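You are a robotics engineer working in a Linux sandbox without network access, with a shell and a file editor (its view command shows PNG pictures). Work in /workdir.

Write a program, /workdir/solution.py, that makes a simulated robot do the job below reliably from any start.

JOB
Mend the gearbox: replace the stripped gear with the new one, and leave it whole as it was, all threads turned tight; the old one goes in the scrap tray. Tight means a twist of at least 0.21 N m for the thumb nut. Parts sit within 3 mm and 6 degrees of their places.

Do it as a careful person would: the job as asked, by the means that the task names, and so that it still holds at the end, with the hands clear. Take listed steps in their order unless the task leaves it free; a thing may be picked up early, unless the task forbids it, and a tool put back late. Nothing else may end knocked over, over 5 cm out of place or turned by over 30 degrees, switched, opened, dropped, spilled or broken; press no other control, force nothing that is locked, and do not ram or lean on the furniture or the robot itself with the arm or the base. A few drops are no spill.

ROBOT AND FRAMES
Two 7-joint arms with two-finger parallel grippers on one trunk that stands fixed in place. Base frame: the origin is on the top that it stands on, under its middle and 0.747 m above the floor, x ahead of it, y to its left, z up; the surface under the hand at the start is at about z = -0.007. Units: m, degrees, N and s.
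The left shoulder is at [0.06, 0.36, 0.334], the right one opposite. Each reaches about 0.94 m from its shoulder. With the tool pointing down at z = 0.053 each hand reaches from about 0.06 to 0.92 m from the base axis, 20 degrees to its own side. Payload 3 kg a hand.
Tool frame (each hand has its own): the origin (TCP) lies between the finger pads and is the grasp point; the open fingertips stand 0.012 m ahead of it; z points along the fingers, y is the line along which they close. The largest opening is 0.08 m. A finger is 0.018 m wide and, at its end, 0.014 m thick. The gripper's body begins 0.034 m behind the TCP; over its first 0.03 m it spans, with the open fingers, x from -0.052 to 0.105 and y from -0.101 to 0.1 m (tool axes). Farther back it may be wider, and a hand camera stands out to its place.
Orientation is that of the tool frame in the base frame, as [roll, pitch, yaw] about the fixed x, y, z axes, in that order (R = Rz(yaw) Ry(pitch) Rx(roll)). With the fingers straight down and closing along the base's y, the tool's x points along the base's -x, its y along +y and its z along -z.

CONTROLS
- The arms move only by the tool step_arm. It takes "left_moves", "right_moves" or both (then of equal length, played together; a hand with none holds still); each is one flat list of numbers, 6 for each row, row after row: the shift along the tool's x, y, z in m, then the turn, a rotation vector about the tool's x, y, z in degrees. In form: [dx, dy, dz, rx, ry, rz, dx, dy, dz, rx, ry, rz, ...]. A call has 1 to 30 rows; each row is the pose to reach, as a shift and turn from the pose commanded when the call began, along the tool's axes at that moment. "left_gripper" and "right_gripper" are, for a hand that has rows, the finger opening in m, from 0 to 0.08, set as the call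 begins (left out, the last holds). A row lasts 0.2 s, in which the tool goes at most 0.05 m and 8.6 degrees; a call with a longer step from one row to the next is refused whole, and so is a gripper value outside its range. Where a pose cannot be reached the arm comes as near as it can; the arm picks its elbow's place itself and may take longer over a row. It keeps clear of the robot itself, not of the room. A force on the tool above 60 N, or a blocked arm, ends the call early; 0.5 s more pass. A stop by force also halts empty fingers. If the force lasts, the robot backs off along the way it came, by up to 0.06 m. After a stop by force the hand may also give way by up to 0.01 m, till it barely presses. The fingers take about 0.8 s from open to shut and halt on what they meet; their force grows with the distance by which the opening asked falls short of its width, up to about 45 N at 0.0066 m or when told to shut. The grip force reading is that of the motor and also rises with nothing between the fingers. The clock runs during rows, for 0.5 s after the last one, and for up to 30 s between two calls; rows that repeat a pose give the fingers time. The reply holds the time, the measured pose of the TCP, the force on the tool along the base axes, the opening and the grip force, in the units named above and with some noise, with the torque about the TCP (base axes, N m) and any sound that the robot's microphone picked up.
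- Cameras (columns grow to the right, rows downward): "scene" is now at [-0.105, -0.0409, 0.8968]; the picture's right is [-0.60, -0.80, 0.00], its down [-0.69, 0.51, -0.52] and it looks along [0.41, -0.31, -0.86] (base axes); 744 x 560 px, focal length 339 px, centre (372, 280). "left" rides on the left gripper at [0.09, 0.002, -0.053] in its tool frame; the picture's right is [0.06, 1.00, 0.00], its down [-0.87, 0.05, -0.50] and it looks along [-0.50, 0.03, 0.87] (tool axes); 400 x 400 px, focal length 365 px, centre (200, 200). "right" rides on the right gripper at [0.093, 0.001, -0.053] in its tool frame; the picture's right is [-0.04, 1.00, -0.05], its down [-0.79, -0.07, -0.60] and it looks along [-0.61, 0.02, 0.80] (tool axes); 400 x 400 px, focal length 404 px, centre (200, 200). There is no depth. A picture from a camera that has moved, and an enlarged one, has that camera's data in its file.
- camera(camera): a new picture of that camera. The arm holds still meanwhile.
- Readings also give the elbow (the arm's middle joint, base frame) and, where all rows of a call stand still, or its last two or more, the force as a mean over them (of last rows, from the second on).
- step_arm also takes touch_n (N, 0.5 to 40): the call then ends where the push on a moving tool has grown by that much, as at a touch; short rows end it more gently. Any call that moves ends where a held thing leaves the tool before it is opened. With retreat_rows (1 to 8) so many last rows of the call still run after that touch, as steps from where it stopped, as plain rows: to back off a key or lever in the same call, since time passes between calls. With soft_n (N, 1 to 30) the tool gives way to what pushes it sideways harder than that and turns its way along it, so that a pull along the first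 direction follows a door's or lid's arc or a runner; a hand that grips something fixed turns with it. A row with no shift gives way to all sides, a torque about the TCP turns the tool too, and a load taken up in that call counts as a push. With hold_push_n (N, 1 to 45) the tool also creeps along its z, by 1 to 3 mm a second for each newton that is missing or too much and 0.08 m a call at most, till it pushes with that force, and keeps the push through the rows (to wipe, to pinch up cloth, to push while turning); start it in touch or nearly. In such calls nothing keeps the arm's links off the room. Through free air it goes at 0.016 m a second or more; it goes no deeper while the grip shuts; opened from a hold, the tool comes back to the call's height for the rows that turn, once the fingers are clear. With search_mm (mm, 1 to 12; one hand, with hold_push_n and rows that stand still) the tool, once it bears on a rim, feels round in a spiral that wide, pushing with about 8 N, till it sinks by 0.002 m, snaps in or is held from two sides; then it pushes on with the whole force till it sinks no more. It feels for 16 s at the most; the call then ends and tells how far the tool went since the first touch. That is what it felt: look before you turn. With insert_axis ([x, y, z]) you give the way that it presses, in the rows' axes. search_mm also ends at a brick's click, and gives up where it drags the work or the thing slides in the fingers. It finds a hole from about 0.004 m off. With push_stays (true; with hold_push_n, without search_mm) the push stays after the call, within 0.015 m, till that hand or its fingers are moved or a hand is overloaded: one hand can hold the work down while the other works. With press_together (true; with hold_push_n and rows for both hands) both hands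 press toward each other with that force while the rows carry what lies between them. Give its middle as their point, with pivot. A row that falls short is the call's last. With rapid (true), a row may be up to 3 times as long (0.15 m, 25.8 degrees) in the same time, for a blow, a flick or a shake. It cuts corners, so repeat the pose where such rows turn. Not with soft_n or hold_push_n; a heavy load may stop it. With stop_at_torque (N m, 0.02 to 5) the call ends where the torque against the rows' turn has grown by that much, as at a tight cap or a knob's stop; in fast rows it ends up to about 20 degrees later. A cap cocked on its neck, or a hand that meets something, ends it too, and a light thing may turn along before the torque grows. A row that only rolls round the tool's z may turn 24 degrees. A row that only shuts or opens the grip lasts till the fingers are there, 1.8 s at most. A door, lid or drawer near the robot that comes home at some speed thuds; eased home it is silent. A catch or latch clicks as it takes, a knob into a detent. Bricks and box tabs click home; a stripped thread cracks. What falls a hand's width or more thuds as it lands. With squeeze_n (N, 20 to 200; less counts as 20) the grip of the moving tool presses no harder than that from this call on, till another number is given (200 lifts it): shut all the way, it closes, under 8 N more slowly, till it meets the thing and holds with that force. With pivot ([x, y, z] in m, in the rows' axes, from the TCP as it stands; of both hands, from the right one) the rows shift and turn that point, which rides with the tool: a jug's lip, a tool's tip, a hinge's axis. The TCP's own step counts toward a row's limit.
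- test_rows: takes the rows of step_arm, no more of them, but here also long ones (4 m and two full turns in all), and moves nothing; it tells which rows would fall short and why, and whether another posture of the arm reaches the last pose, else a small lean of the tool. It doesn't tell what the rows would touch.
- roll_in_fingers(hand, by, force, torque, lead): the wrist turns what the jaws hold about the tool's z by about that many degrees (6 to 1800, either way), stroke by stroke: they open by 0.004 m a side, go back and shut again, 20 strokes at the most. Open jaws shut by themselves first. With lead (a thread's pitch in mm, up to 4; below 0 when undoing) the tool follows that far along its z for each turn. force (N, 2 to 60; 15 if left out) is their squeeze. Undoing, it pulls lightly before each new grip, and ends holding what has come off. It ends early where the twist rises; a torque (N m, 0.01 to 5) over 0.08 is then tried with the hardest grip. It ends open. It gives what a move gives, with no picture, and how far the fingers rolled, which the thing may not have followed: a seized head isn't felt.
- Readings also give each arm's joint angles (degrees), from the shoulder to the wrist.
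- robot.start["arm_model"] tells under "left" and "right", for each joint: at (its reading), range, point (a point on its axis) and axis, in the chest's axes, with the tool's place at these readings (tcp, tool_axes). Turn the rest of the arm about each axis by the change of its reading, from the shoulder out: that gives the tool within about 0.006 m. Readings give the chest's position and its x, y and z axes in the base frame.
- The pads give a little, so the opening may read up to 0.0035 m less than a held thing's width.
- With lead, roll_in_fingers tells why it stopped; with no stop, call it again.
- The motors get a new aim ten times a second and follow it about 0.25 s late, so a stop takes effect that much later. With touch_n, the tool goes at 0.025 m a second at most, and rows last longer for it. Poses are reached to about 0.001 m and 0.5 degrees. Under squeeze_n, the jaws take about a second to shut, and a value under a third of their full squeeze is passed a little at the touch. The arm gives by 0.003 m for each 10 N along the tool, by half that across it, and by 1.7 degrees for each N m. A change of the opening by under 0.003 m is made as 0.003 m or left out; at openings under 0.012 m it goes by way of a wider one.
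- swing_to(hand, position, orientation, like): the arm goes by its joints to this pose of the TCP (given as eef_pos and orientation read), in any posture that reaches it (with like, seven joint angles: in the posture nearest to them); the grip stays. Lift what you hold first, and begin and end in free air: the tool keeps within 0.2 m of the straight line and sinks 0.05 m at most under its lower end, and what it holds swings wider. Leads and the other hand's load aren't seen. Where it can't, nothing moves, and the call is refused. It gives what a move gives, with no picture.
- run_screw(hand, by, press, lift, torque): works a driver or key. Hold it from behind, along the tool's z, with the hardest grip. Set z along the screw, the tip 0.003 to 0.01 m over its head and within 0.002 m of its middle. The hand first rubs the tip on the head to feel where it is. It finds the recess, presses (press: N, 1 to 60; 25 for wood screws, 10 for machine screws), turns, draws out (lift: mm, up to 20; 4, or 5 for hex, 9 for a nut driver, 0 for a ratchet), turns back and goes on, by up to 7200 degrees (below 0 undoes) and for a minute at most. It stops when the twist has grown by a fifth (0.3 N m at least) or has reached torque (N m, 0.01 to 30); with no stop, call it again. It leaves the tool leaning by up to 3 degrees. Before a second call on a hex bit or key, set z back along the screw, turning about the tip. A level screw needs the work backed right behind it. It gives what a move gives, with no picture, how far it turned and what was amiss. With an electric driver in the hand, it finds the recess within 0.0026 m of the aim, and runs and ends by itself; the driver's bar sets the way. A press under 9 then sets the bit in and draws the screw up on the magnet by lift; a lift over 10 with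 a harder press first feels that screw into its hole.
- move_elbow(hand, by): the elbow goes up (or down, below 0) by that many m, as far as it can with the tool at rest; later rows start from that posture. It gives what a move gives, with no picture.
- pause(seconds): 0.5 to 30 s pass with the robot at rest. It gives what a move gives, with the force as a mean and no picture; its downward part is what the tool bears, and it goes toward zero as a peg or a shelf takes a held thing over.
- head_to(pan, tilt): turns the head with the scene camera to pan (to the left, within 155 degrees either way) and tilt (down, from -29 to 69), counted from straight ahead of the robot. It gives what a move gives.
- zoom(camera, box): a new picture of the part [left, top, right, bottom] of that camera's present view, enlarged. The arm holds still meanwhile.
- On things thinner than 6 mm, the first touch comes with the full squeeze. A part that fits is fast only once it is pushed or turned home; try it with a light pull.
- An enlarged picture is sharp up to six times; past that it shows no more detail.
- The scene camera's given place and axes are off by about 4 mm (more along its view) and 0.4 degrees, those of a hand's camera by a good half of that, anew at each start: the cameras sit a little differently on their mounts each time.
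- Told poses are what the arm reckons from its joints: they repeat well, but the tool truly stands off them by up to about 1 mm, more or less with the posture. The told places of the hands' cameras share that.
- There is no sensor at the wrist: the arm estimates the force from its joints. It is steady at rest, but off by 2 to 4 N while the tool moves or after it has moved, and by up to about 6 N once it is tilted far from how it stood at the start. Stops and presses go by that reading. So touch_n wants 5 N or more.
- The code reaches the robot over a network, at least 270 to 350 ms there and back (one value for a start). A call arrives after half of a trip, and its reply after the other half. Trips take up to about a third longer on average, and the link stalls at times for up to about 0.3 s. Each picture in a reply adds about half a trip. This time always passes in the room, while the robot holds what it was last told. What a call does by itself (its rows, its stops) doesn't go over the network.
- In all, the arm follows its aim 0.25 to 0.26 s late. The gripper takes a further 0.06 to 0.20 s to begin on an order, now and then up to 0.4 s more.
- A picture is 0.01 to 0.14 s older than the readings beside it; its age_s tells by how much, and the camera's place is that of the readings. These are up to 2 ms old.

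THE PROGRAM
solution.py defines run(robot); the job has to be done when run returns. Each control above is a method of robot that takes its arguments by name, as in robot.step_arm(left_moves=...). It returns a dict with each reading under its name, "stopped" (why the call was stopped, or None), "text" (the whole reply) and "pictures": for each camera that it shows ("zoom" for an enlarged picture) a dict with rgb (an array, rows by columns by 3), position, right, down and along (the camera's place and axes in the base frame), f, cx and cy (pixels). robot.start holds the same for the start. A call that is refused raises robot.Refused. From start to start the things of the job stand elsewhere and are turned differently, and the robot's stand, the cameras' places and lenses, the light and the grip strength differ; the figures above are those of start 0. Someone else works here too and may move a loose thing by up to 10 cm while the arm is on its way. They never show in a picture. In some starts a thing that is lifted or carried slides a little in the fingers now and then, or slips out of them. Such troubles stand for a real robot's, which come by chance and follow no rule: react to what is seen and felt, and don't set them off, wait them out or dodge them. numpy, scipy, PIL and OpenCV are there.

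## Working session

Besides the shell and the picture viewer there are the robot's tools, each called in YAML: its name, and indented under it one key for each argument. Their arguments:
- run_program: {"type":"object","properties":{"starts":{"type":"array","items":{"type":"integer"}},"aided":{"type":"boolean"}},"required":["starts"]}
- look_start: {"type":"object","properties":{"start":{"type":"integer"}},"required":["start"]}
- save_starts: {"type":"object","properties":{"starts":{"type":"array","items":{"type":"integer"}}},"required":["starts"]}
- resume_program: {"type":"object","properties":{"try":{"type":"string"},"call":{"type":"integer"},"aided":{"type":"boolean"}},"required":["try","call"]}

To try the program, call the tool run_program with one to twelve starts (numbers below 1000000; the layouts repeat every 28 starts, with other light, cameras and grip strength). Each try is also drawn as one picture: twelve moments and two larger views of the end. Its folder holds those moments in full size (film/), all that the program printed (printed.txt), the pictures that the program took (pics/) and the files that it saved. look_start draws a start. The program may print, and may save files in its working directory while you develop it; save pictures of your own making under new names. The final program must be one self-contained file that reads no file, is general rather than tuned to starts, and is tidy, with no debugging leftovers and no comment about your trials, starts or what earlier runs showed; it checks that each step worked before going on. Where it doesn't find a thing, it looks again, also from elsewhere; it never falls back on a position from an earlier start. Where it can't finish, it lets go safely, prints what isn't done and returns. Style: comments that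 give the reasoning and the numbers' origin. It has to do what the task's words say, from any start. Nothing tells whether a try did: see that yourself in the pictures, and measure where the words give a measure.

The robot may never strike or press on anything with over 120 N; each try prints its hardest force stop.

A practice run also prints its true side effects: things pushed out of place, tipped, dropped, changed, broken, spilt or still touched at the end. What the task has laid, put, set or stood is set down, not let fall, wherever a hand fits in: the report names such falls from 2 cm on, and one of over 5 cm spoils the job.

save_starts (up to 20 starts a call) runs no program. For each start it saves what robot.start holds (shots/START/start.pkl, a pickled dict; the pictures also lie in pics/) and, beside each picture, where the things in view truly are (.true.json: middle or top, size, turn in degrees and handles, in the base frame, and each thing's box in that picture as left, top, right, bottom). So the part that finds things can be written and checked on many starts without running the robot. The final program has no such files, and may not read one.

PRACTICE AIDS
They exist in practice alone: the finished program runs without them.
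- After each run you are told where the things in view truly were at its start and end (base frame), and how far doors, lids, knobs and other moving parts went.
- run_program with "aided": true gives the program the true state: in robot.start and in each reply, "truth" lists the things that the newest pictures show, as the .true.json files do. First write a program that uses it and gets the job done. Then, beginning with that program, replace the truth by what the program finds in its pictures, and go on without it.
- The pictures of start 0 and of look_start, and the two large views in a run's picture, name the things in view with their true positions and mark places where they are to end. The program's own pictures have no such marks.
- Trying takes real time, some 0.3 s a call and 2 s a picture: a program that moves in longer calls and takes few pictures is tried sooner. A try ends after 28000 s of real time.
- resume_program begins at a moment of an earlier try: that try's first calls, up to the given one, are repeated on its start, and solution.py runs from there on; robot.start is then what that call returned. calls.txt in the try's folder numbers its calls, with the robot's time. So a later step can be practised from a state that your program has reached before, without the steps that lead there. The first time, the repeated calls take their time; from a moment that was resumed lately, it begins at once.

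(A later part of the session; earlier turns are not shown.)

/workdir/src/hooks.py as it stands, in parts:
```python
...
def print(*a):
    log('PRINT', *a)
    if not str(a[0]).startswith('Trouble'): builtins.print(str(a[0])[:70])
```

View /tmp/tray134.png

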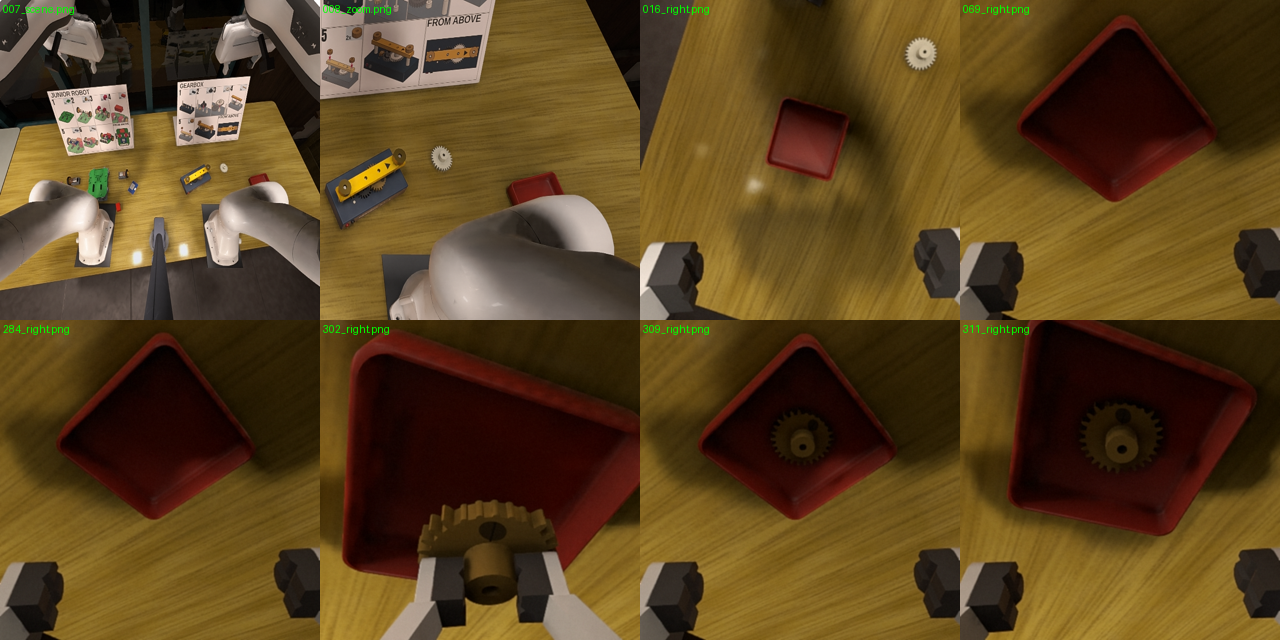

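View /tmp/tray137.png

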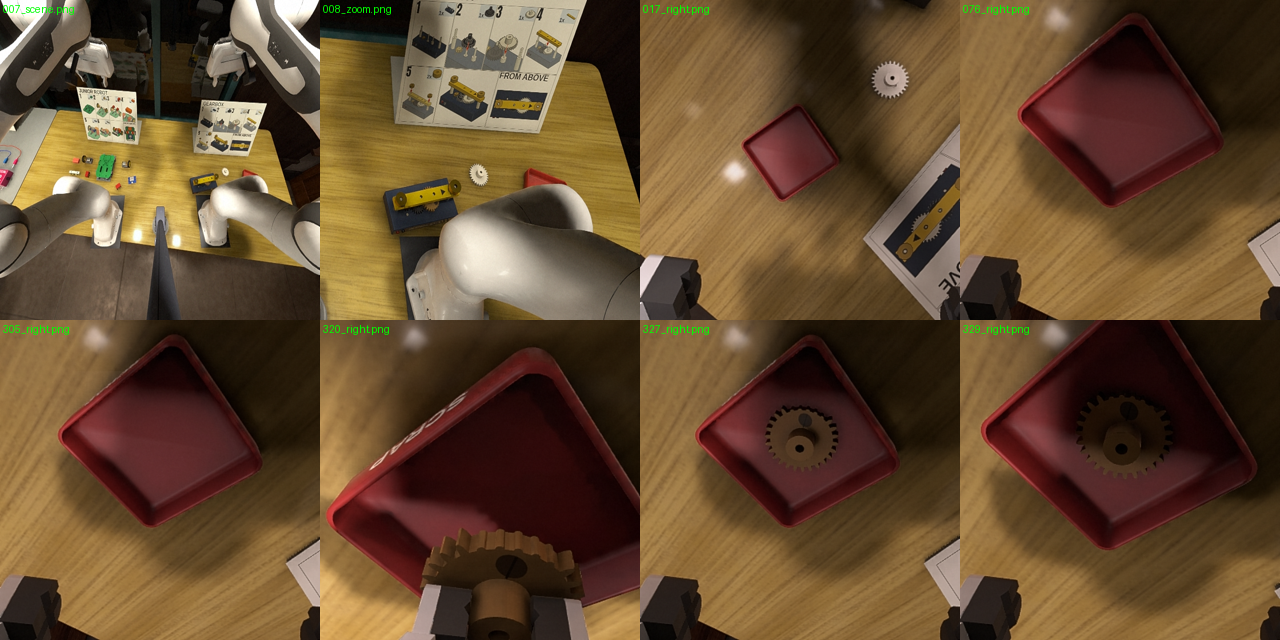

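```bash
cd /workdir && wc -l src/*.py && cat src/job.py
```

```text
    40 src/dev.py
   538 src/hand.py
    49 src/hooks.py
   901 src/job.py
   272 src/motion.py
    74 src/parts.py
   293 src/sight.py
   193 src/table.py
  2360 total


# ---------------------------------------------------------------- the job

class Mender(Handler):

    TIGHT = 0.21  # N m, as the job asks
    LEAD = 0.00075  # of the studs' thread in half a turn, give or take a fifth
    PRESSES = (9, 16, 23, 30)  # N, down on a nut; with more, the pads slide off it
    THREAD_END = NUT_SEAT + 0.009  # where a loose nut's underside rests on the stud's point

    def __init__(self, robot):
        super().__init__(robot)
        self.home = None  # where the gearbox was found
        self.berth = None  # where the hand last had room to work on it
        self.strokes = 0  # the most half turns that a nut took to come off
        self.press = self.PRESSES[0]  # what it last took to hold the gearbox still

    # ---- getting to know the place

    def scene_view(self, **box):
        reply = self.robot.zoom(camera="scene", **box) if box else self.robot.camera(camera="scene")
        view = View(reply["pictures"]["zoom" if box else "scene"])
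        for arm in self.arms:
            cover_arm(view, arm)
        return view

    def survey_views(self, found):
        """Views of the table: the head's first, then the hands' of what the shoulders hide,
        and of the rest of their reach for as long as a thing is missing."""
        wide = self.scene_view()
        self.table.find_top(wide)
        self.table.find_leaflets(wide)
        self.table.cover_leaflets(wide)
        self.table.note(wide)
        size = np.array(wide.open.shape[::-1])
        half = size * 3 // 16  # enlarged so far, a gear's teeth show
        for y in (-0.53, 0, 0.53):
            middle = np.clip(wide.pixels(np.array([0.33, y, 0])).astype(int), half, size - half)
            yield self.scene_view(box=np.r_[middle - half, middle + half].tolist())
        for radius, azimuths in ((0.33, (-60, -15, 30)), (0.24, (-85, -40, 10, 70)), (0.56, (-45, -10, 25, 60))):
            for self.arm in self.arms:
                for azimuth in azimuths:
                    point = self.arm.place(azimuth * self.arm.inward, radius, self.table.z)
                    beside = radius == 0.33 and self.box.pose and length(point - self.box.pose.p) < 0.4
                    if self.table.top[self.table.index(point)] and (beside or len(found) < 3):
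                        view = self.look_at(point, 0.48, tilts=(30, 0))
                        if view:
                            yield view
                if self.arm.p[2] < 0.55:
                    self.arm.tuck()

    def survey(self):
        for arm in sorted(self.arms, key=lambda arm: -arm.p[1] * arm.inward):
            arm.tuck()
        self.robot.head_to(pan=0, tilt=62)
        self.table, found = Table(), {}
        things = {thing.name: thing for thing in (self.box, self.new_gear, self.tray)}
        for view in self.survey_views(found):
            self.table.cover_leaflets(view)
            self.table.note(view)
            for name, (score, pose) in spot_things(self.table, view).items():
                if score > found.get(name, 0.33 if name == "new gear" else 0.42):
                    found[name], things[name].pose = score, pose
        for name, thing in things.items():
            if name not in found:
                raise Trouble(f"the {name} is nowhere to be seen")
            self.table.bare |= self.table.patch(thing.hull(), 0.025)

    def choose_arm(self):
        """One arm does all; the other stands aside."""
        costs = []
        for self.arm in self.arms:
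            goal, cost = self.box.pose, 0.0
            if not self.workable(goal, self.heights(self.box)):
                able = all(self.side_stances(None))
                goal = able and self.work_place()
                if not goal:
                    goal, cost = able and self.work_place(self.new_gear), 0.2
                cost += length(goal.xy - self.box.pose.xy) if goal else 2.0
            for stance in self.side_stances(None):
                cost += 0.002 * abs(stance[2]) + max(self.arm.radius(stance[0]) - 0.6, 0) * 3 if stance else 3.0
            costs.append(cost)
        self.arm, idle = [self.arms[i] for i in np.argsort(costs)]
        idle.tuck(-20 if idle.radius(self.box.pose.p) < 0.55 else 15)

    @contextmanager
    def box_at(self, pose):
        """For planning: things as they would be with the gearbox there, or gone."""
        poses = {thing: thing.pose for thing in self.loose_things()}
        self.move_box(pose)
        yield
        for thing, pose in poses.items():
            thing.pose = pose

    def side_stances(self, box, *ignored):
        """How the hand would get at the loose parts and the tray."""
        with self.box_at(box):
            parts = [part for part in self.loose_things() if part in self.parts and part not in ignored]
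            return [self.grasp(part) for part in parts] + [self.tray_stance(self.TILTS)]

    def riders(self):
        """The parts that have fallen on the gearbox."""
        return [thing for thing in self.loose_things() if thing.bottom(thing.pose) > self.table.z + 0.02]

    def move_box(self, pose):
        old = self.box.pose
        for thing in self.riders() if pose else ():
            p = pose.p + pose.R @ old.R.T @ (thing.pose.p - old.p)
            thing.pose = thing.pose.moved(p, yaw=thing.pose.yaw + pose.yaw - old.yaw)
        self.box.pose = pose

    def drawing(self, *shown):
        """The gearbox as it now is. Parts whose turn is unsure only hide edges."""
        shape = Shape().add(HOUSING)
        for part in self.parts:
            if part.fitted:
                shape.add(part.shape, *part.seat, drawn=part in shown)
        return shape

    def redraw_box(self):
        self.box.shape = self.drawing(self.bridge)

    def find_box(self):
        """The gearbox may have swung about a nut that was turned. If both its ends are
        elsewhere, someone else has moved it, and that isn't mine to undo."""
        before = self.box.pose
        self.find(self.box)
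        if min(self.shifts(before, self.box.pose)) > 0.02:
            self.home = self.home.moved(self.home.xy + self.box.pose.xy - before.xy)

    def box_views(self):
        for end, distance, roll, tilt in (
                (-1, 0.13, -120, 0), (1, 0.13, -90, 0), (0, 0.33, -60, 35), (0, 0.17, -60, 35),
                (-1, 0.14, 0, 40), (1, 0.14, 0, 40), (0, 0.28, 0, 40), (1, 0.3, 60, 35),
                (-1, 0.13, 90, 0), (1, 0.13, 90, 0), (0, 0.33, 150, 0)):
            point = self.box.pose.on(end * STUD_X, NUT_SEAT).p
            headings = [self.arm.heading_for(point, roll * self.arm.sense + by) for by in (0, 25, -25)]
            yield self.look_at(point, distance, headings, sorted(range(0, 61, 10), key=lambda t: abs(t - tilt)))

    def measure_box(self):
        """Looks at the gearbox from all sides, near and far. An error in the camera's mount
        goes with the hand while the gearbox stays, which tells the two apart."""
        box, arm = self.box, self.arm
        self.find(box)
        gaze = arm.R @ arm.gaze
        views = [view for view in self.box_views() if view]
        if not views:
            raise Trouble("the hand can't get a look at the gearbox")
        doubt, shape, fits = doubts(0.005, 3, z=0.004, size=0.04), self.drawing(self.bridge, *self.nuts), []
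        # Along its view the camera may be off by more than the edges lie apart, and with it the
        # first find, which the gearbox's unknown size has shifted too. So the fit has many starts.
        for shift, by_size in product(np.linspace(-0.012, 0.012, 5), (-0.007, 0, 0.007)):
            pose, mount = box.pose.moved(box.pose.p + (shift + by_size) * gaze), np.r_[shift * arm.gaze, 0, 0, 0]
            for reach in (0.008, 0.003):
                pose = fit(shape, pose, views, doubt, reach, mount)
            fits.append((likeness(shape, pose, views), pose, list(mount)))
        _, pose, arm.mount[:] = max(fits)
        self.redraw_box()
        pose = fit(box.shape, pose, views, doubt, 0.002, arm.mount)
        score, pose = best_fit(box.shape, turned(pose, (0, 180)), views, doubt, 0.002)  # the arrow tells the ends apart
        if score < 1.2 * self.SURE:
            arm.mount[:] = 0
            raise Trouble("the views of the gearbox don't agree")
        box.pose, self.table.z, self.leeway = pose, pose.z, {}
        for thing in (self.tray, self.new_gear):
            thing.pose = thing.pose._replace(z=pose.z)
        self.new_gear.pose = self.new_gear.pose._replace(size=pose.size)
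        for nut in self.nuts:
            nut.pose = nut.pose or self.seat(nut)
        for view in views:
            self.table.cover_leaflets(view)
            self.table.note(view)

    # ---- walking the gearbox to where the hand can turn its nuts, and back

    def along_box(self, part, box, heights):
        """The stance that takes the bridge or the gear at its seat, or None."""
        p = self.grip_point(part, box.on(*part.seat), 0)
        askew = (0,) if part is self.bridge else (0, 20, -20, 40, -40)  # the fingers pass the step gear
        for heading in sorted((box.yaw + end + angle for end in (0, 180) for angle in askew),
                              key=lambda heading: abs(self.arm.roll_for(p, heading) - self.arm.mid_roll)):
            if self.allows(heights, OPEN_HAND, p, heading, 0):
                return p, heading, 0
        return None

    def workable(self, box, heights, margin=0.0):
        for nut in self.nuts:
            p = self.grip_point(nut, box.on(*nut.seat), 0)
            rolls = self.arm.mid_roll + np.linspace(-115, 115, 11)
            if not (0.321 + margin < self.arm.radius(p) < 0.7 - margin and all(
                    self.allows(heights, OPEN_HAND, p, self.arm.heading_for(p, roll), 0) for roll in rolls)):
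                return False
        return all(self.along_box(part, box, heights) for part in (self.bridge, self.old_gear))

    def in_reach(self):
        """Whether the hand can work on the gearbox. The margins allow for a nudge of 1 cm."""
        if self.workable(self.box.pose, self.heights(self.box)):
            self.berth = self.box.pose
        return self.berth is not None and self.off_by(self.box.pose, self.berth) < 0.01

    def nut_stance(self, nut, box, heading, tilt, heights):
        """The stance that takes a nut on its stud, or the bare stud; None if there is no room."""
        p = self.grip_point(nut, box.on(*nut.seat), tilt) + nut.fitted * nut.slack * UP
        x, y, z = ((OPEN_HAND @ tool_axes(heading, tilt).T + p - box.p) @ box.R / box.size).T
        on_bridge = np.any((abs(x) < 0.095) & (abs(y) < 0.018) & (z < NUT_SEAT))
        return (p, heading, tilt) if not on_bridge and self.allows(heights, OPEN_HAND, p, heading, tilt) else None

    def lead(self, box, nut, goal, heights, room, share=1.0):
        """Plans to lead one end of the gearbox, by its nut, straight to where that end is
        at the goal, or a share of that way. The other end trails, and the hand turns along, so
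        that the nut isn't twisted. Gives the gearbox's last pose and the hand's stances, or None."""
        half = np.sign(nut.seat[0]) * 0.095
        front, back, target = box.on(half, 0).xy, box.on(-half, 0).xy, goal.on(half, 0).xy
        if length(target - front) < 0.002:  # no lead ends nearer than that
            return None
        poses = []
        for front in np.linspace(front, front + share * (target - front), int(length(target - front) / 0.008) + 2):
            way = (front - back) / length(front - back) * abs(half) * box.size
            back = front - 2 * way
            poses.append(box.moved(front - way, yaw=bearing(way / half)))
        gaps = [room[self.table.index(pose.to_base(FOOTPRINT))].min() for pose in poses + [goal]]
        if min(gaps) < min(0.015, gaps[0] - 0.005, gaps[-1] - 0.005):
            return None
        for tilt, heading in product(self.TILTS, self.headings(front)):
            def stance(pose):
                return self.nut_stance(nut, pose, heading + pose.yaw - poses[-1].yaw, tilt, heights)
            if all(map(stance, poses[-1:] + poses)):
                return poses[-1], [stance(pose) for pose in poses]
        return None

    def ends_in_turn(self, box, goal):
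        """The nuts in the order to try them: pulling is steadier than pushing."""
        def merit(nut):
            way = goal.on(*nut.seat).xy - box.on(*nut.seat).xy
            return length(way) + 0.5 * np.sign(nut.seat[0]) * way @ unit(box.yaw)
        return sorted(self.nuts, key=merit, reverse=True)

    def next_lead(self, box, goal, heights, room):
        """The first of at most two leads that bring the gearbox to the goal, or None."""
        nuts = self.ends_in_turn(box, goal)
        for nut, other in (nuts, nuts[::-1]):
            plan = self.lead(box, nut, goal, heights, room)
            if plan and (self.off_by(plan[0], goal) < 0.008 or self.lead(plan[0], other, goal, heights, room)):
                return nut, plan[1]
        return None

    def any_lead(self, box, goal, heights, room):
        """A lead that at least brings the gearbox nearer, or None."""
        for share, nut in product((1, 0.85, 0.6, 0.3), self.ends_in_turn(box, goal)):
            plan = self.lead(box, nut, goal, heights, room, share)
            if plan and sum(self.shifts(plan[0], goal)) < sum(self.shifts(box, goal)) - 0.005:
                return nut, plan[1]
        return None

    def shifts(self, box, goal):
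        return [length(box.on(*nut.seat).xy - goal.on(*nut.seat).xy) for nut in self.nuts]

    def off_by(self, box, goal):
        return max(self.shifts(box, goal))

    def floor_plan(self, *ignored):
        """The heights without the gearbox, and each cell's distance from the nearest thing."""
        heights = self.heights(self.box, *self.riders(), *ignored)
        free = self.table.top & (heights <= self.table.z)
        return heights, (ndimage.distance_transform_edt(free) - ndimage.distance_transform_edt(~free)) * self.table.CELL

    def places(self, suits, spacing, turns, *ignored):
        """Poses of the gearbox that suit, and can be reached and left again; the nearest first."""
        box = self.box.pose
        heights, room = self.floor_plan(*ignored)
        goals = [(length(spot - box.xy) + 0.001 * abs(angle), box.moved(spot, yaw=box.yaw + angle))
                 for spot in grid(box.xy, 0.36, spacing)
                 if 0.32 < self.arm.radius(spot) < 0.68 and room[self.table.index(spot)] > 0.055
                 for angle in np.linspace(-80, 80, turns)]
        goals = (goal for _, goal in sorted(goals) if room[self.table.index(goal.to_base(FOOTPRINT))].min() > 0.02)
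        return (goal for goal in islice(filter(suits, goals), 150)
                if self.next_lead(box, goal, heights, room) and self.next_lead(goal, self.home or box, heights, room))
< truncated lines 288-583 >
... in parts so small that the gearbox can't swing far."""
        arm = self.arm
        self.over_nut(nut, arm.mid_roll + 90)
        seated = self.grip_point(nut, self.seat(nut), 0)[2]
        for _ in range(free_strokes):
            nut.slack = max(nut.slack - self.LEAD, 0)
            stopped = arm.spin(-180, grip=0, z=seated + nut.slack, stop_at_torque=0.45)
            self.wind_back(nut, 90, seated + nut.slack)
            if stopped:
                break
        self.find_flats(nut)
        slides = 0
        for _ in range(140):
            if self.roll_to(arm.mid_roll - 80) >= 0:
                nut.slack = max(nut.slack - self.LEAD, 0)
                self.wind_back(nut, 90, seated + nut.slack)
            twist = self.twist(nut, 22.5, limit=0.25)
            swung = bool(self.swing(nut))
            if (swung or twist is None or twist > 0.17) and self.make_fast(nut, swung):
                return
            slides += twist is None
            if swung or slides > 3:
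                break
        raise Trouble("the thumb nut does not come down tight")

    def put_nut_on(self, nut):
        if nut.fitted:
            self.run_down(nut)
        else:
            self.start_nut(nut)
            self.run_down(nut, self.strokes - 4)  # the start took over one, and the last one off was partly idle
        height = self.height_on_seat(nut)
        if height is None or height > 0.0025:
            raise Trouble("the thumb nut is not down on the bridge")
        if height < -0.0025:  # its rim is 5 mm lower then
            self.lay_aside(nut)
            nut.fell = True
            raise Trouble("the thumb nut was upside down")

    def tightening_stance(self, nut, box):
        """The stance for the last few degrees of a nut's turn, or None. They can also be made
        with a tilted hand, and if need be off the nut's flats."""
        heights = self.heights(self.box)
        headings = sorted(box.yaw + nut.flats + np.arange(0, 360, 45),
                          key=lambda heading: abs(self.arm.roll_for(box.on(*nut.seat).p, heading)))
        sweeps = [(0, 10, -10, -20)] + [(askew, askew - 6) for askew in (0, 8, -8, 15, -15, 22)]
        for sweep, tilt, heading in product(sweeps, self.TILTS, headings):
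            stances = [self.nut_stance(nut, box, heading + angle, tilt, heights) for angle in sweep]
            if all(stances):
                return stances[0]
        return None

    def tighten(self, nut):
        """Draws a nut tight again; for want of room, the gearbox has to come out once more."""
        def stance():
            return self.tightening_stance(nut, self.box.pose)

        if not stance():
            self.walk(self.work_place() or self.home, stance)
        if not stance():
            raise Trouble("the hand has no room to tighten the thumb nut")
        p, heading, tilt = stance()
        self.go(p + 0.035 * UP, heading, tilt, grip=self.grip_opening(nut))
        self.reach_down(p)
        if not self.make_fast(nut):
            self.rise(0.04)
            self.run_down(nut)

    def finish(self):
        """Leading the gearbox may loosen a nut, and tightening a nut may turn the gearbox."""
        self.put_back()
        for nut in self.nuts:
            if not nut.tightness:
                self.tighten(nut)
        if not all(nut.tightness for nut in self.nuts):
            raise Trouble("a thumb nut does not get tight")
        if self.off_by(self.box.pose, self.home) > 0.03:
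            raise Trouble("the gearbox is not back in its place")

    # ---- parts off and on

    def seat_stance(self, part):
        stance = self.along_box(part, self.box.pose, self.heights(self.box))
        if stance is None:
            self.berth = None
            raise Trouble(f"the hand has no room at the {part.name}'s seat")
        return stance

    def lift_off(self, part):
        """Takes a part off the gearbox, straight up over the studs."""
        arm = self.arm
        if part in self.nuts:
            self.unscrew(part)
        else:
            self.find_box()
            self.bring_in_reach()
            part.pose = self.seat(part).on(0, part.slack)
            p, heading, tilt = self.seat_stance(part)
            self.go(p + (part.slack + 0.03) * UP, heading, tilt, grip=self.grip_opening(part))
            self.reach_down(p + part.slack * UP)
            self.close_on(part)
        self.take_hold(part)
        start, clear = arm.aim_p, arm.aim_p + (0.006 - self.height_over(STUD_TOP)) * UP
        for _ in range(4):
            if not arm.line(clear, step=0.004, touch_n=10) or arm.opening < self.held_width - 0.006:
                if arm.reading("ft_force")[2] < -6:  # the gearbox hangs on it
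                    break
                part.fitted = False
                self.redraw_box()
                return self.check_grip()
            self.wiggle(2)
        arm.line(start, step=0.002)
        raise Trouble(f"the {part.name} is stuck")

    def lay_aside(self, part):
        if part.fitted:
            self.lift_off(part)
        elif self.held is not part:
            self.pick(part)
        self.park()

    def tray_stance(self, tilts):
        """The stance that stands a gear in the tray: in the middle, or up to 12 mm from it."""
        heights, points = self.heights(self.old_gear), hand_points(0.034)
        floor = self.tray.pose.on(0, TRAY_FLOOR)._replace(size=self.new_gear.pose.size)
        for tilt, shift, heading in product(tilts, [np.zeros(2), *circle(0.012, 0, 8)], self.headings(floor.p)):
            stance = self.grip_point(self.old_gear, floor.moved(floor.xy + shift), tilt), heading, tilt
            if self.allows(heights, points, *stance):
                return stance
        return None

    def into_tray(self, gear, p, heading, tilt):
        """Stands the held gear in the tray, if a last look shows that still there; tells whether it did."""
        tray = self.tray
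        self.go(p + 0.04 * UP, heading, tilt)
        view = self.picture(of_load=True)
        self.follow_slide(view)
        view.cover(gear.hull(self.held_pose(self.hold)))
        floor = at(p, tray.pose.on(0, TRAY_FLOOR).z)
        score, seen = best_fit(tray.shape, [tray.pose], [view], doubts(0.004, 5))
        if score < self.SURE or length(seen.xy - tray.pose.xy) > 0.006:
            before = tray.pose
            self.find(tray)
            if length(tray.pose.xy - before.xy) > 0.006:
                return False
        placed = self.set_down(*self.stance_for(floor, heading, tilt))
        self.find(tray)
        if not placed:
            return False
        gear.pose = gear.pose._replace(z=floor[2])
        self.find(gear)
        return abs(tray.pose.R.T @ (gear.pose.p - tray.pose.p)).max() < 0.028 and gear.pose.lean < 15

    def scrap(self, gear):
        self.find(self.tray)
        if gear.fitted:
            self.lift_off(gear)
        for _ in range(6):
            if stance := self.held and self.tray_stance([self.level_tilt()]):
                if self.into_tray(gear, *stance):
                    return
                continue
            # A tray close to the shoulder takes a tilted hand, and so a new grip on the gear.
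            if self.held:
                self.park()
            stance = self.tray_stance(self.TILTS)
            if stance is None:
                raise Trouble("the hand can't get at the tray")
            safe = [tilt for tilt in self.TILTS if self.tray_stance([tilt - 2]) and self.tray_stance([tilt + 2])]
            self.pick(gear, safe or [stance[2]])
        raise Trouble("the stripped gear does not get into the tray")

    def height_over(self, z):
        """How far the held part's underside is above this height of the gearbox's drawing."""
        return self.held_pose(self.hold).z - self.box.pose.on(0, z).z

    def offer(self, part, entry, heading):
        """Holds a part just above what it goes on, lined up by a last look at both."""
        def stance(z):
            tilt, turn_by = self.level_tilt(), 0.0
            if part not in self.nuts:
                yaw = bearing(tool_axes(heading, tilt) @ self.hold.R[:, 0])
                turn_by = wrap(self.box.pose.yaw - yaw, part.period)
            return self.stance_for(self.box.pose.on(part.seat[0], z).p, heading + turn_by, tilt)

        for _ in range(3):
            self.go(*stance(STUD_TOP + 0.025))
            view = self.picture(of_load=True)
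            self.follow_slide(view)
            view.cover(part.hull(self.held_pose(self.hold)))
            seen = fit(self.box.shape, self.box.pose, [view], doubts(0.002, 1))
            if likeness(self.box.shape, seen, [view]) > 0.7 * self.SURE and self.off_by(seen, self.box.pose) < 0.002:
                break
            self.find_box()
            self.bring_in_reach()
        if abs(self.level_tilt()) > 12:
            raise Trouble(f"the {part.name} has tipped in the fingers")
        self.go(*stance(entry + 0.004))

    def feel_for_hole(self):
        self.arm.play([(self.arm.aim_p, self.arm.aim_R)] * 2, hold_push_n=8, search_mm=3)

    def wiggle(self, angle, sink=0.0):
        p, R = self.arm.aim_p - sink * UP, self.arm.aim_R
        self.arm.play([(p, R @ turn("z", angle * share / 3)) for share in (1, 2, 3, 2, 1, 0, -1, -2, -3, -2, -1, 0)])

    def put_on(self, part):
        """Slides the new gear or the bridge down to its seat."""
        arm, seat = self.arm, part.seat[1]
        if part.fitted:
            self.lift_off(part)
        self.bring_in_reach()
        self.pick_upright(part)
        self.offer(part, STUD_TOP if part is self.bridge else SHAFT_TOP, self.seat_stance(part)[1])
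        for attempt in range(7):
            arm.line(at(arm.aim_p, arm.p[2] - self.height_over(seat) - 0.004), step=0.002, touch_n=6 + attempt)
            self.check_grip()
            gap = self.height_over(seat)
            if gap < 0.003:  # whatever it may catch on is 7 mm or more above the seat
                break
            if part is self.new_gear and gap < 0.014:
                self.wiggle(TOOTH * 0.6, sink=0.002)  # tooth on tooth
            elif attempt % 2:
                self.wiggle(1.5, sink=0.002)
            else:
                self.feel_for_hole()
        else:
            raise Trouble(f"the {part.name} does not go down to its seat")
        self.let_go()
        part.fitted = True
        self.redraw_box()
        height = self.height_on_seat(part)
        if height is None or height > 0.0025:
            raise Trouble(f"the {part.name} is not seen on its seat")

    def height_on_seat(self, part):
        """How far above its seat a part is seen from two sides; None if it isn't there."""
        self.find_box()
        seat = self.seat(part)
        point = seat.on(0, part.height).p
        views = [self.look_at(point, 0.12 + part.radius, tilts=tilts) for tilts in ((0, 15, 30), (40, 30, 50))]
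        yaws = (0,) if part is self.bridge else np.arange(3) * part.period / 3
        guesses = [guess for z in np.arange(-0.004, 0.013, 0.004) for guess in turned(seat.on(0, z), yaws)]
        score, pose = best_fit(part.shape, guesses, [view for view in views if view] or [self.picture()],
                               doubts(0.002, 5, z=0.003), 0.003)
        return pose.z - seat.z if score > self.SURE and length(pose.xy - seat.xy) < 0.003 else None

    def take_stock(self, part):
        """A part may have fallen back on its stud or shaft, or off it."""
        if part is not self.held and (part.fitted or part.fell):
            height = self.height_on_seat(part)
            if part.fitted:
                part.pose = self.seat(part)._replace(z=self.table.z)
            part.fitted, part.fell, part.slack = height is not None, height is None, max(height or 0.0, 0.0)
            self.redraw_box()

    # ---- the whole

    def get_clear(self):
        """After any trouble: the hand lets go, or lays down what it carries, and rises."""
        arm = self.arm
        if self.held and not self.held.fitted:
            if self.table.patch(self.box.hull())[self.table.index(arm.p)]:
                arm.line(arm.aim_p + max(0.01 - self.height_over(STUD_TOP), 0) * UP, step=0.004, touch_n=15)
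            for _ in range(3):
                with suppress(Trouble):
                    self.check_grip()
                    if self.held:
                        self.park()
            if self.held:  # as a last resort, on whatever is below
                arm.line(at(arm.aim_p, self.table.z), step=0.0014, touch_n=6)
                self.let_go()
        elif arm.p[2] < 0.3:
            self.held = None
            arm.jaws(max(arm.opening + 0.01, 0.03))
            self.rise(0.04)

    def attempt(self, name, step, *part):
        """Does a step; after a failure, makes sure of how things are and tries again."""
        troubles = (Trouble, self.robot.Refused)
        for failures in range(6):
            try:
                if failures and self.home:
                    if failures == 3:
                        self.measure_box()
                    self.find_box()
                    if part:
                        self.take_stock(*part)
                    with suppress(Trouble):
                        self.look_round(self.box, *part)
                    if part:
                        self.set_free(*part)
                    if failures > 1:
                        self.berth = None
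                step(*part)
                return True
            except troubles as trouble:
                print(f"Trouble in {name}: {trouble}")
                with suppress(*troubles):
                    self.get_clear()
        return False

    def mend(self):
        first, second = self.nuts
        steps = [("finding the things", self.survey),
                 ("making room to work", self.make_room),
                 ("taking the first nut off", self.lay_aside, first),
                 ("taking the second nut off", self.lay_aside, second),
                 ("taking the bridge off", self.lay_aside, self.bridge),
                 ("putting the stripped gear in the tray", self.scrap, self.old_gear),
                 ("fitting the new gear", self.put_on, self.new_gear),
                 ("fitting the bridge", self.put_on, self.bridge),
                 ("putting the first nut on", self.put_nut_on, first),
                 ("putting the second nut on", self.put_nut_on, second),
                 ("leaving the gearbox in its place, with its nuts tight", self.finish)]
        while steps and self.attempt(*steps[0]):
            del steps[0]
        if steps and self.home:
            self.attempt("putting the gearbox back", self.put_back)
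        self.arm.tuck()
        if steps:
            print("Not done: " + "; ".join(step[0] for step in steps))
        else:
            print(f"The gearbox is mended; its nuts took {first.tightness:.2f} and {second.tightness:.2f} N m.")


def run(robot):
    Mender(robot).mend()
```

```bash
cd /workdir && head -c 1500 runs/042_start135/calls.txt; echo; wc -l runs/042_start135/calls.txt; grep -n "search_mm" runs/042_start135/calls.txt | cut -c1-260
```

```text
1 1.4 s step_arm
2 4.0 s swing_to
3 5.3 s step_arm
4 7.3 s swing_to
5 9.2 s head_to
6 9.6 s camera
7 13.0 s zoom
8 15.4 s zoom
9 18.7 s zoom
10 25.9 s step_arm
11 27.6 s swing_to
12 29.6 s swing_to
13 30.1 s camera
14 34.1 s step_arm
15 36.0 s swing_to
16 36.4 s camera
17 42.2 s step_arm
18 43.9 s swing_to
19 44.3 s camera
20 47.6 s step_arm
21 50.1 s swing_to
22 52.0 s step_arm
23 53.1 s swing_to
24 59.2 s step_arm
25 61.6 s swing_to
26 63.3 s swing_to
27 63.6 s camera
28 69.8 s step_arm
29 71.9 s step_arm
30 72.3 s camera
31 75.2 s step_arm
32 75.6 s camera
33 78.9 s step_arm
34 79.3 s camera
35 82.7 s step_arm
36 84.6 s swing_to
37 85.0 s camera
38 88.7 s step_arm
39 89.1 s camera
40 92.2 s step_arm
41 92.6 s camera
42 95.5 s step_arm
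43 96.0 s camera
44 98.9 s step_arm
45 99.4 s camera
46 104.3 s step_arm
47 105.7 s swing_to
48 106.1 s camera
49 109.0 s step_arm
50 109.4 s camera
51 113.7 s step_arm
52 115.2 s swing_to
53 116.9 s swing_to
54 117.3 s camera
55 134.6 s step_arm
56 136.3 s step_arm
57 136.7 s camera
58 140.1 s step_arm
59 140.6 s camera
60 143.1 s step_arm
61 146.0 s step_arm
62 147.5 s step_arm
63 149.2 s step_arm
64 152.0 s step_arm
65 153.5 s step_arm
66 154.9 s step_arm
67 156.4 s step_arm
68 160.7 s step_arm
69 161.1 s camera
70 164.9 s step_arm
71 166.3 s swing_to
72 168.0 s swing_to
73 171.1 s step_arm
74 173.0 s step_arm
75 174.7 s step_arm
76 176.5 s step_arm
77 178.2 s step_arm
78 179.7 s step_arm
79 181.2 s step_arm
80 184.6 s step_arm
81 186.2 s 
928 runs/042_start135/calls.txt
```

```bash
cd /workdir && sed -n 288,583p src/job.py
```

```text
        """The gearbox weighs nearly what a hand may carry, so it is walked like a cupboard:
        one end at a time, just clear of the table."""
        arm = self.arm
        for _ in range(9):
            way = self.box.pose, goal, *self.floor_plan()
            plan = not there() and (self.next_lead(*way) or self.any_lead(*way))
            if not plan:
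                return
            nut, stances = plan
            p, heading, tilt = stances[0]
            self.go(p + 0.035 * UP, heading, tilt, grip=0.05)
            self.reach_down(p)
            if nut.fitted:
                self.close_on(nut)
            else:
                arm.jaws(0)
            was_tight, nut.tightness = nut.tightness > 0, 0.0  # the gearbox's drag may turn it back
            lift = 0.006 * UP  # of which the arm's give takes 4 mm
            arm.line(p + lift, step=0.002)
            arm.play([(q + lift, tool_axes(heading, tilt)) for q, heading, tilt in stances])
            arm.line(at(arm.aim_p, p[2]), step=0.002)
            arm.jaws(0.05)
            yaw = self.box.pose.yaw + wrap(arm.stance()[1] - heading)
            self.move_box(self.box.pose.moved(arm.p[:2], yaw=yaw).on(-nut.seat[0], 0))
            self.rise(0.04)
            self.find(self.box)
            if was_tight and not self.tightening_stance(nut, self.home):
                self.tighten(nut)

    def make_room(self):
        self.berth = None
        self.choose_arm()
        self.measure_box()
        self.home = self.home or self.box.pose
        self.bring_in_reach()

    def bring_in_reach(self):
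        if self.in_reach():
            return
        if self.held:
            raise Trouble("the gearbox is no longer where the hand can work on it")
        self.look_round(self.box)
        goal = self.work_place()
        if not goal:
            goal = not self.new_gear.fitted and self.work_place(self.new_gear)
            if not goal:
                raise Trouble("there is no place where the hand can turn the nuts")
            self.pick(self.new_gear)
            self.park(self.table.patch(np.r_[self.box.hull(), self.box.hull(goal)], 0.03))
        self.walk(goal, self.in_reach)
        self.measure_box()
        if not self.in_reach():
            raise Trouble("the hand has no room to turn the nuts")

    def set_free(self, part):
        """Takes other parts, and then the gearbox, away from a part that lies against them."""
        def free(box):
            with self.box_at(box):
                return self.grasp(part, bold=True)

        if part.fell or part not in self.loose_things():
            return
        self.table.move_leaflets_off(part.hull())
        around = self.table.patch(part.hull(), 0.07)
        for other in (*self.nuts, self.new_gear, self.bridge):
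            near = other in self.loose_things() and np.any(around & self.table.patch(other.hull()))
            if other is not part and near and not free(self.box.pose) and self.grasp(other, bold=True):
                self.pick(other)
                self.park(around)
        if not free(self.box.pose) and free(None):
            berth = self.box.pose
            goals = self.places(lambda goal: self.off_by(goal, berth) > 0.03 and free(goal), 0.04, 5)
            self.walk(next(goals, self.home), lambda: free(self.box.pose))
            self.pick(part)
            self.park(self.table.patch(self.box.hull(berth), 0.03))

    def put_back(self):
        def way_is_open():
            box = self.box.pose
            return self.off_by(box, self.home) < 0.02 or self.next_lead(box, self.home, *self.floor_plan())

        self.find_box()
        self.home = self.home._replace(z=self.box.pose.z, size=self.box.pose.size)
        if not way_is_open():
            self.walk(next(self.places(bool, 0.03, 9), self.home), way_is_open)
        self.walk(self.home, lambda: self.off_by(self.box.pose, self.home) < 0.003)

    # ---- nuts

    def over_nut(self, nut, roll):
        """Brings the open jaws round a nut on its stud."""
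        self.find_box()
        self.bring_in_reach()
        nut.pose = self.seat(nut).on(0, nut.slack)
        p = self.grip_point(nut, nut.pose, 0)
        self.go(p + 0.03 * UP, self.arm.heading_for(p, roll), 0, grip=self.grip_opening(nut))
        self.reach_down(p)

    def roll_to(self, roll):
        """The turn, in whole eighths, that brings the hand nearest to this roll."""
        p, heading, _ = self.arm.stance()
        return 45 * round((roll - self.arm.roll_for(p, heading)) / 45)

    def wind_back(self, nut, roll, z):
        """Opens the jaws and turns them round the nut, ready for the next stroke."""
        arm = self.arm
        arm.spin(self.roll_to(arm.mid_roll + roll), grip=self.grip_width(nut) + 0.01, z=z)
        p, (_, lean, wring, *_) = arm.aim_p, abs(arm.reading("joint angles"))
        if lean > 3:
            arm.ease()
        elif wring > 20:  # while the upper arm stands upright, its posture can't be changed
            self.rise(0.06)
            arm.ease()
            self.reach_down(p)

    def find_flats(self, nut):
        """To the pads the nut's rim has eight flats, 2 mm narrower than its corners and good
        for twice the twist. Three widths, 15 degrees apart, tell where they are."""
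        arm, wide = self.arm, self.grip_width(nut) + 0.01
        widths = []
        for angle in (-15, 15, 15):
            arm.spin(angle, grip=wide)
            self.close_on(nut)
            widths.append(arm.opening)
        corner = bearing(widths @ unit(np.array([-120, 0, 120]))) / 8
        arm.spin(wrap(corner + 22.5, 45) - 15, grip=wide)

    def comes_up(self):
        """A light pull: the arm gives by 3 mm at 10 N, so a nut on its thread stays behind, or
        else comes with half the gearbox's weight."""
        arm = self.arm
        start = arm.p[2]
        arm.line(at(arm.aim_p, start + 0.003), step=0.002)
        return arm.p[2] > start + 0.0018 and arm.reading("ft_force")[2] > -4.5

    def twist(self, nut, angle, press=PRESSES[0], step=5, limit=2.0):
        """Grips a nut, turns it clockwise and lets go. Tells the twist that it took, or None if
        the fingers slid down it. The gearbox stands loose, and on a smooth table it turns
        sooner than a tight nut, so it is pressed down meanwhile."""
        arm = self.arm
        p, heading, tilt = arm.stance()
        tilt = round(tilt)
        # The arm gives by 0.4 mm a newton, and swerves outward by a third of that.
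        low = p - 0.0004 * press * at(unit(arm.azimuth(p)) / 3, 1)
        poses = [(q, tool_axes(heading, tilt)) for q in np.linspace(p, low, 2 + press // 20)[1:]]
        angles = np.linspace(0, angle, int(abs(angle) / step) + 2)[1:]
        poses += [(low, tool_axes(heading - by, tilt)) for by in angles]
        stopped = arm.play([(p, arm.aim_R)] + poses, grip=0, stop_at_torque=limit)
        if stopped and "torque" not in stopped:
            raise Trouble(f"the hand was {stopped}")
        strained = arm.reading("ft_torque")[2]
        held = abs(arm.opening - self.grip_width(nut)) < 0.005 and arm.p[2] > p[2] - 0.0025
        arm.line(at(p, arm.p[2]))
        arm.jaws(self.grip_width(nut) + 0.01)
        twist = limit if stopped else strained - arm.reading("ft_torque")[2]  # the reading's zero drifts
        if stopped or length(arm.p - p) > 0.0015:
            p += arm.R[:, 1] * (arm.R[:, 1] @ (arm.p - p))  # this way the jaws have centred the hand
            arm.line(arm.aim_p + 0.002 * UP)
            arm.resync(1.0)
            arm.line(p, tool_axes(arm.stance()[1], tilt))
        return twist if held else None

    def swing(self, nut):
        """How far the gearbox is seen to have turned along with the nut between the jaws."""
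        box, x = self.box.pose, nut.seat[0]
        view = self.picture()
        for angles in (range(-56, 29, 4), range(32, 304, 4)):
            guesses = [pose.on(-x, 0) for pose in turned(box.on(x, 0), angles)]
            score, seen = best_fit(self.box.shape, guesses, [view], doubts(0.002, 3), 0.003)
            if score > 0.9 * self.SURE:
                swing = wrap(seen.yaw - box.yaw)
                return swing if abs(swing) > 5 else 0.0  # so close a view may be 2 degrees off
        return 0.0

    def follow_swing(self, nut):
        x = nut.seat[0]
        self.move_box(turned(self.box.pose.on(x, 0), [self.swing(nut)])[0].on(-x, 0))

    def break_free(self, nut):
        """Loosens a nut by a flick, which the gearbox's mass resists too. A second flick,
        without pressing, proves that it runs."""
        def sticks(press):
            self.twist(nut, -22.5, press, step=24)
            if swing := self.swing(nut):
                self.twist(nut, swing, 0, step=3)
                self.follow_swing(nut)
            return swing

        if all(sticks(press) or sticks(0) for press in self.PRESSES + self.PRESSES[2:]):
            raise Trouble("the thumb nut does not break free")

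    def unscrew(self, nut):
        """Ends with the nut loose in the jaws. One that has fallen back on its stud is only
        lifted: turned, it would catch the thread and drag the gearbox round."""
        def is_off():
            z = arm.p[2]
            if nut.slack < 0.4 * end or not self.comes_up():
                return False
            nut.pose = nut.pose.moved(at(arm.p, self.seat(nut).z + end + arm.p[2] - z))
            self.follow_swing(nut)
            return True

        arm = self.arm
        self.over_nut(nut, arm.mid_roll - 90)
        seated = self.grip_point(nut, self.seat(nut), 0)[2]
        end = (self.THREAD_END - NUT_SEAT) * nut.pose.size
        if nut.slack < 0.4 * end:
            self.find_flats(nut)
            self.break_free(nut)
        else:
            self.close_on(nut)
            if is_off():
                return
        for stroke in range(1, 25):
            nut.slack = min(nut.slack + 1.2 * self.LEAD, end)  # it may have sat short of tight
            arm.spin(self.roll_to(arm.mid_roll + 90), grip=0, z=seated + nut.slack)
            if abs(arm.opening - self.grip_width(nut)) > 0.005:
                raise Trouble("the jaws lost the thumb nut")
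            if is_off():
                self.strokes = max(self.strokes, stroke)
                return
            self.wind_back(nut, -90, seated + nut.slack)
        raise Trouble("the thumb nut does not come off")

    def start_nut(self, nut):
        """Sets a nut on its stud and turns it till the thread has it; only then may the jaws open."""
        arm = self.arm
        self.bring_in_reach()
        self.pick_upright(nut)
        p = self.seat(nut).p
        self.offer(nut, STUD_TOP, arm.heading_for(p, arm.mid_roll + 110))
        for attempt in range(4):
            arm.line(at(arm.aim_p, arm.p[2] - self.height_over(self.THREAD_END) - 0.005), step=0.002, touch_n=6)
            if attempt or self.height_over(self.THREAD_END) > 0.0015:
                self.feel_for_hole()
            arm.spin(-220, step=12, z=arm.p[2] - 0.002)
            self.check_grip()
            if not self.comes_up():
                nut.fitted, nut.slack, self.held = True, self.THREAD_END - NUT_SEAT - 2 * self.LEAD, None
                arm.jaws(self.grip_opening(nut))
                self.rise(0.03)
                return self.redraw_box()
            arm.spin(220)
        raise Trouble("the thumb nut does not catch its thread")

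    def draw_tight(self, nut, bears=True):
        """Turns a nut on by degrees till the twist proves it tight, pressing harder while that
        stays low; tells that twist, or 0. One that isn't known to bear is left as soon as it
        seems to run free."""
        twists, excess, press, most = [], 0.0, self.press, self.PRESSES[-1]
        for _ in range(12):
            twist = self.twist(nut, 2.5, press)
            if twist is None:
                press = most = max(press - 7, 0)
                continue
            twists.append(twist)
            # A reading scatters by 0.1 N m, so what they show above the mark has to add up to four times that.
            excess = max(excess + twist - self.TIGHT, 0.0)
            if excess >= 0.4:
                self.press = press
                return twist
            if not bears and np.mean(twists) < 0.13:  # a running nut takes 0.04 N m
                return 0.0
            if twist < self.TIGHT + 0.12:
                press = min(press + 7, most)
        twist = sum(twists[-6:]) / 6
        return twist if twist > self.TIGHT + 0.04 else 0.0

    def make_fast(self, nut, bears=True):
        """Draws a nut tight and leaves it. A gearbox that has turned along is turned back by the nut,
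        unpressed; a little too far, as the nut then has to be proved again."""
        nut.tightness = self.draw_tight(nut, bears)
        if not nut.tightness:
            return False
        nut.slack = 0.0
        if (swing := self.swing(nut)) < -7:
            self.twist(nut, swing - 5, 0, step=3)
            nut.tightness = self.draw_tight(nut)
        heading = self.arm.stance()[1]
        self.rise(0.04)
        self.find_box()
        nut.flats = heading - self.box.pose.yaw
        return True

    def run_down(self, nut, free_strokes=0):
        """Turns a nut down its thread till it is tight on the bridge: briskly as far as it is
        sure to run free, then in parts so small that the gearbox can't swing far."""
        arm = self.arm
        self.over_nut(nut, arm.mid_roll + 90)
        seated = self.grip_point(nut, self.seat(nut), 0)[2]
        for _ in range(free_strokes):
            nut.slack = max(nut.slack - self.LEAD, 0)
            stopped = arm.spin(-180, grip=0, z=seated + nut.slack, stop_at_torque=0.45)
            self.wind_back(nut, 90, seated + nut.slack)
            if stopped:
                break
```

```bash
cd /workdir && cat > /tmp/mont.py <<'E'
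import sys,glob
from PIL import Image, ImageDraw
run,a,b,out=sys.argv[1],int(sys.argv[2]),int(sys.argv[3]),sys.argv[4]
fs=[f for f in sorted(glob.glob(f'runs/{run}/pics/*.png'),key=lambda f:int(f.split('/')[-1].split('_')[0])) if a<=int(f.split('/')[-1].split('_')[0])<=b]
print(len(fs),[f.split('/')[-1][:-4] for f in fs])
n=6; S=240
M=Image.new('RGB',(n*S,((len(fs)+n-1)//n)*S))
for i,f in enumerate(fs):
    im=Image.open(f).convert('RGB').resize((S,S)); ImageDraw.Draw(im).text((3,3),f.split('/')[-1],fill=(0,255,0)); M.paste(im,(i%n*S,i//n*S))
M.save(out)
E
python3 /tmp/mont.py 042_start135 350 640 /tmp/m135.png
```

```text
61 ['366_right', '372_right', '375_right', '378_right', '380_right', '384_right', '388_right', '391_right', '395_right', '398_right', '417_right', '423_right', '427_right', '431_right', '435_right', '437_right', '440_right', '442_right', '446_right', '449_right', '468_right', '474_right', '478_right', '480_right', '485_right', '487_right', '489_right', '491_right', '493_right', '495_right', '497_right', '499_right', '502_right', '504_right', '506_right', '511_right', '515_right', '518_right', '522_right', '525_right', '529_right', '532_right', '538_right', '540_right', '542_right', '547_right', '550_right', '554_right', '557_right', '567_right', '593_right', '597_right', '601_right', '605_right', '609_right', '613_right', '619_right', '623_right', '629_right', '636_right', '640_right']
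```

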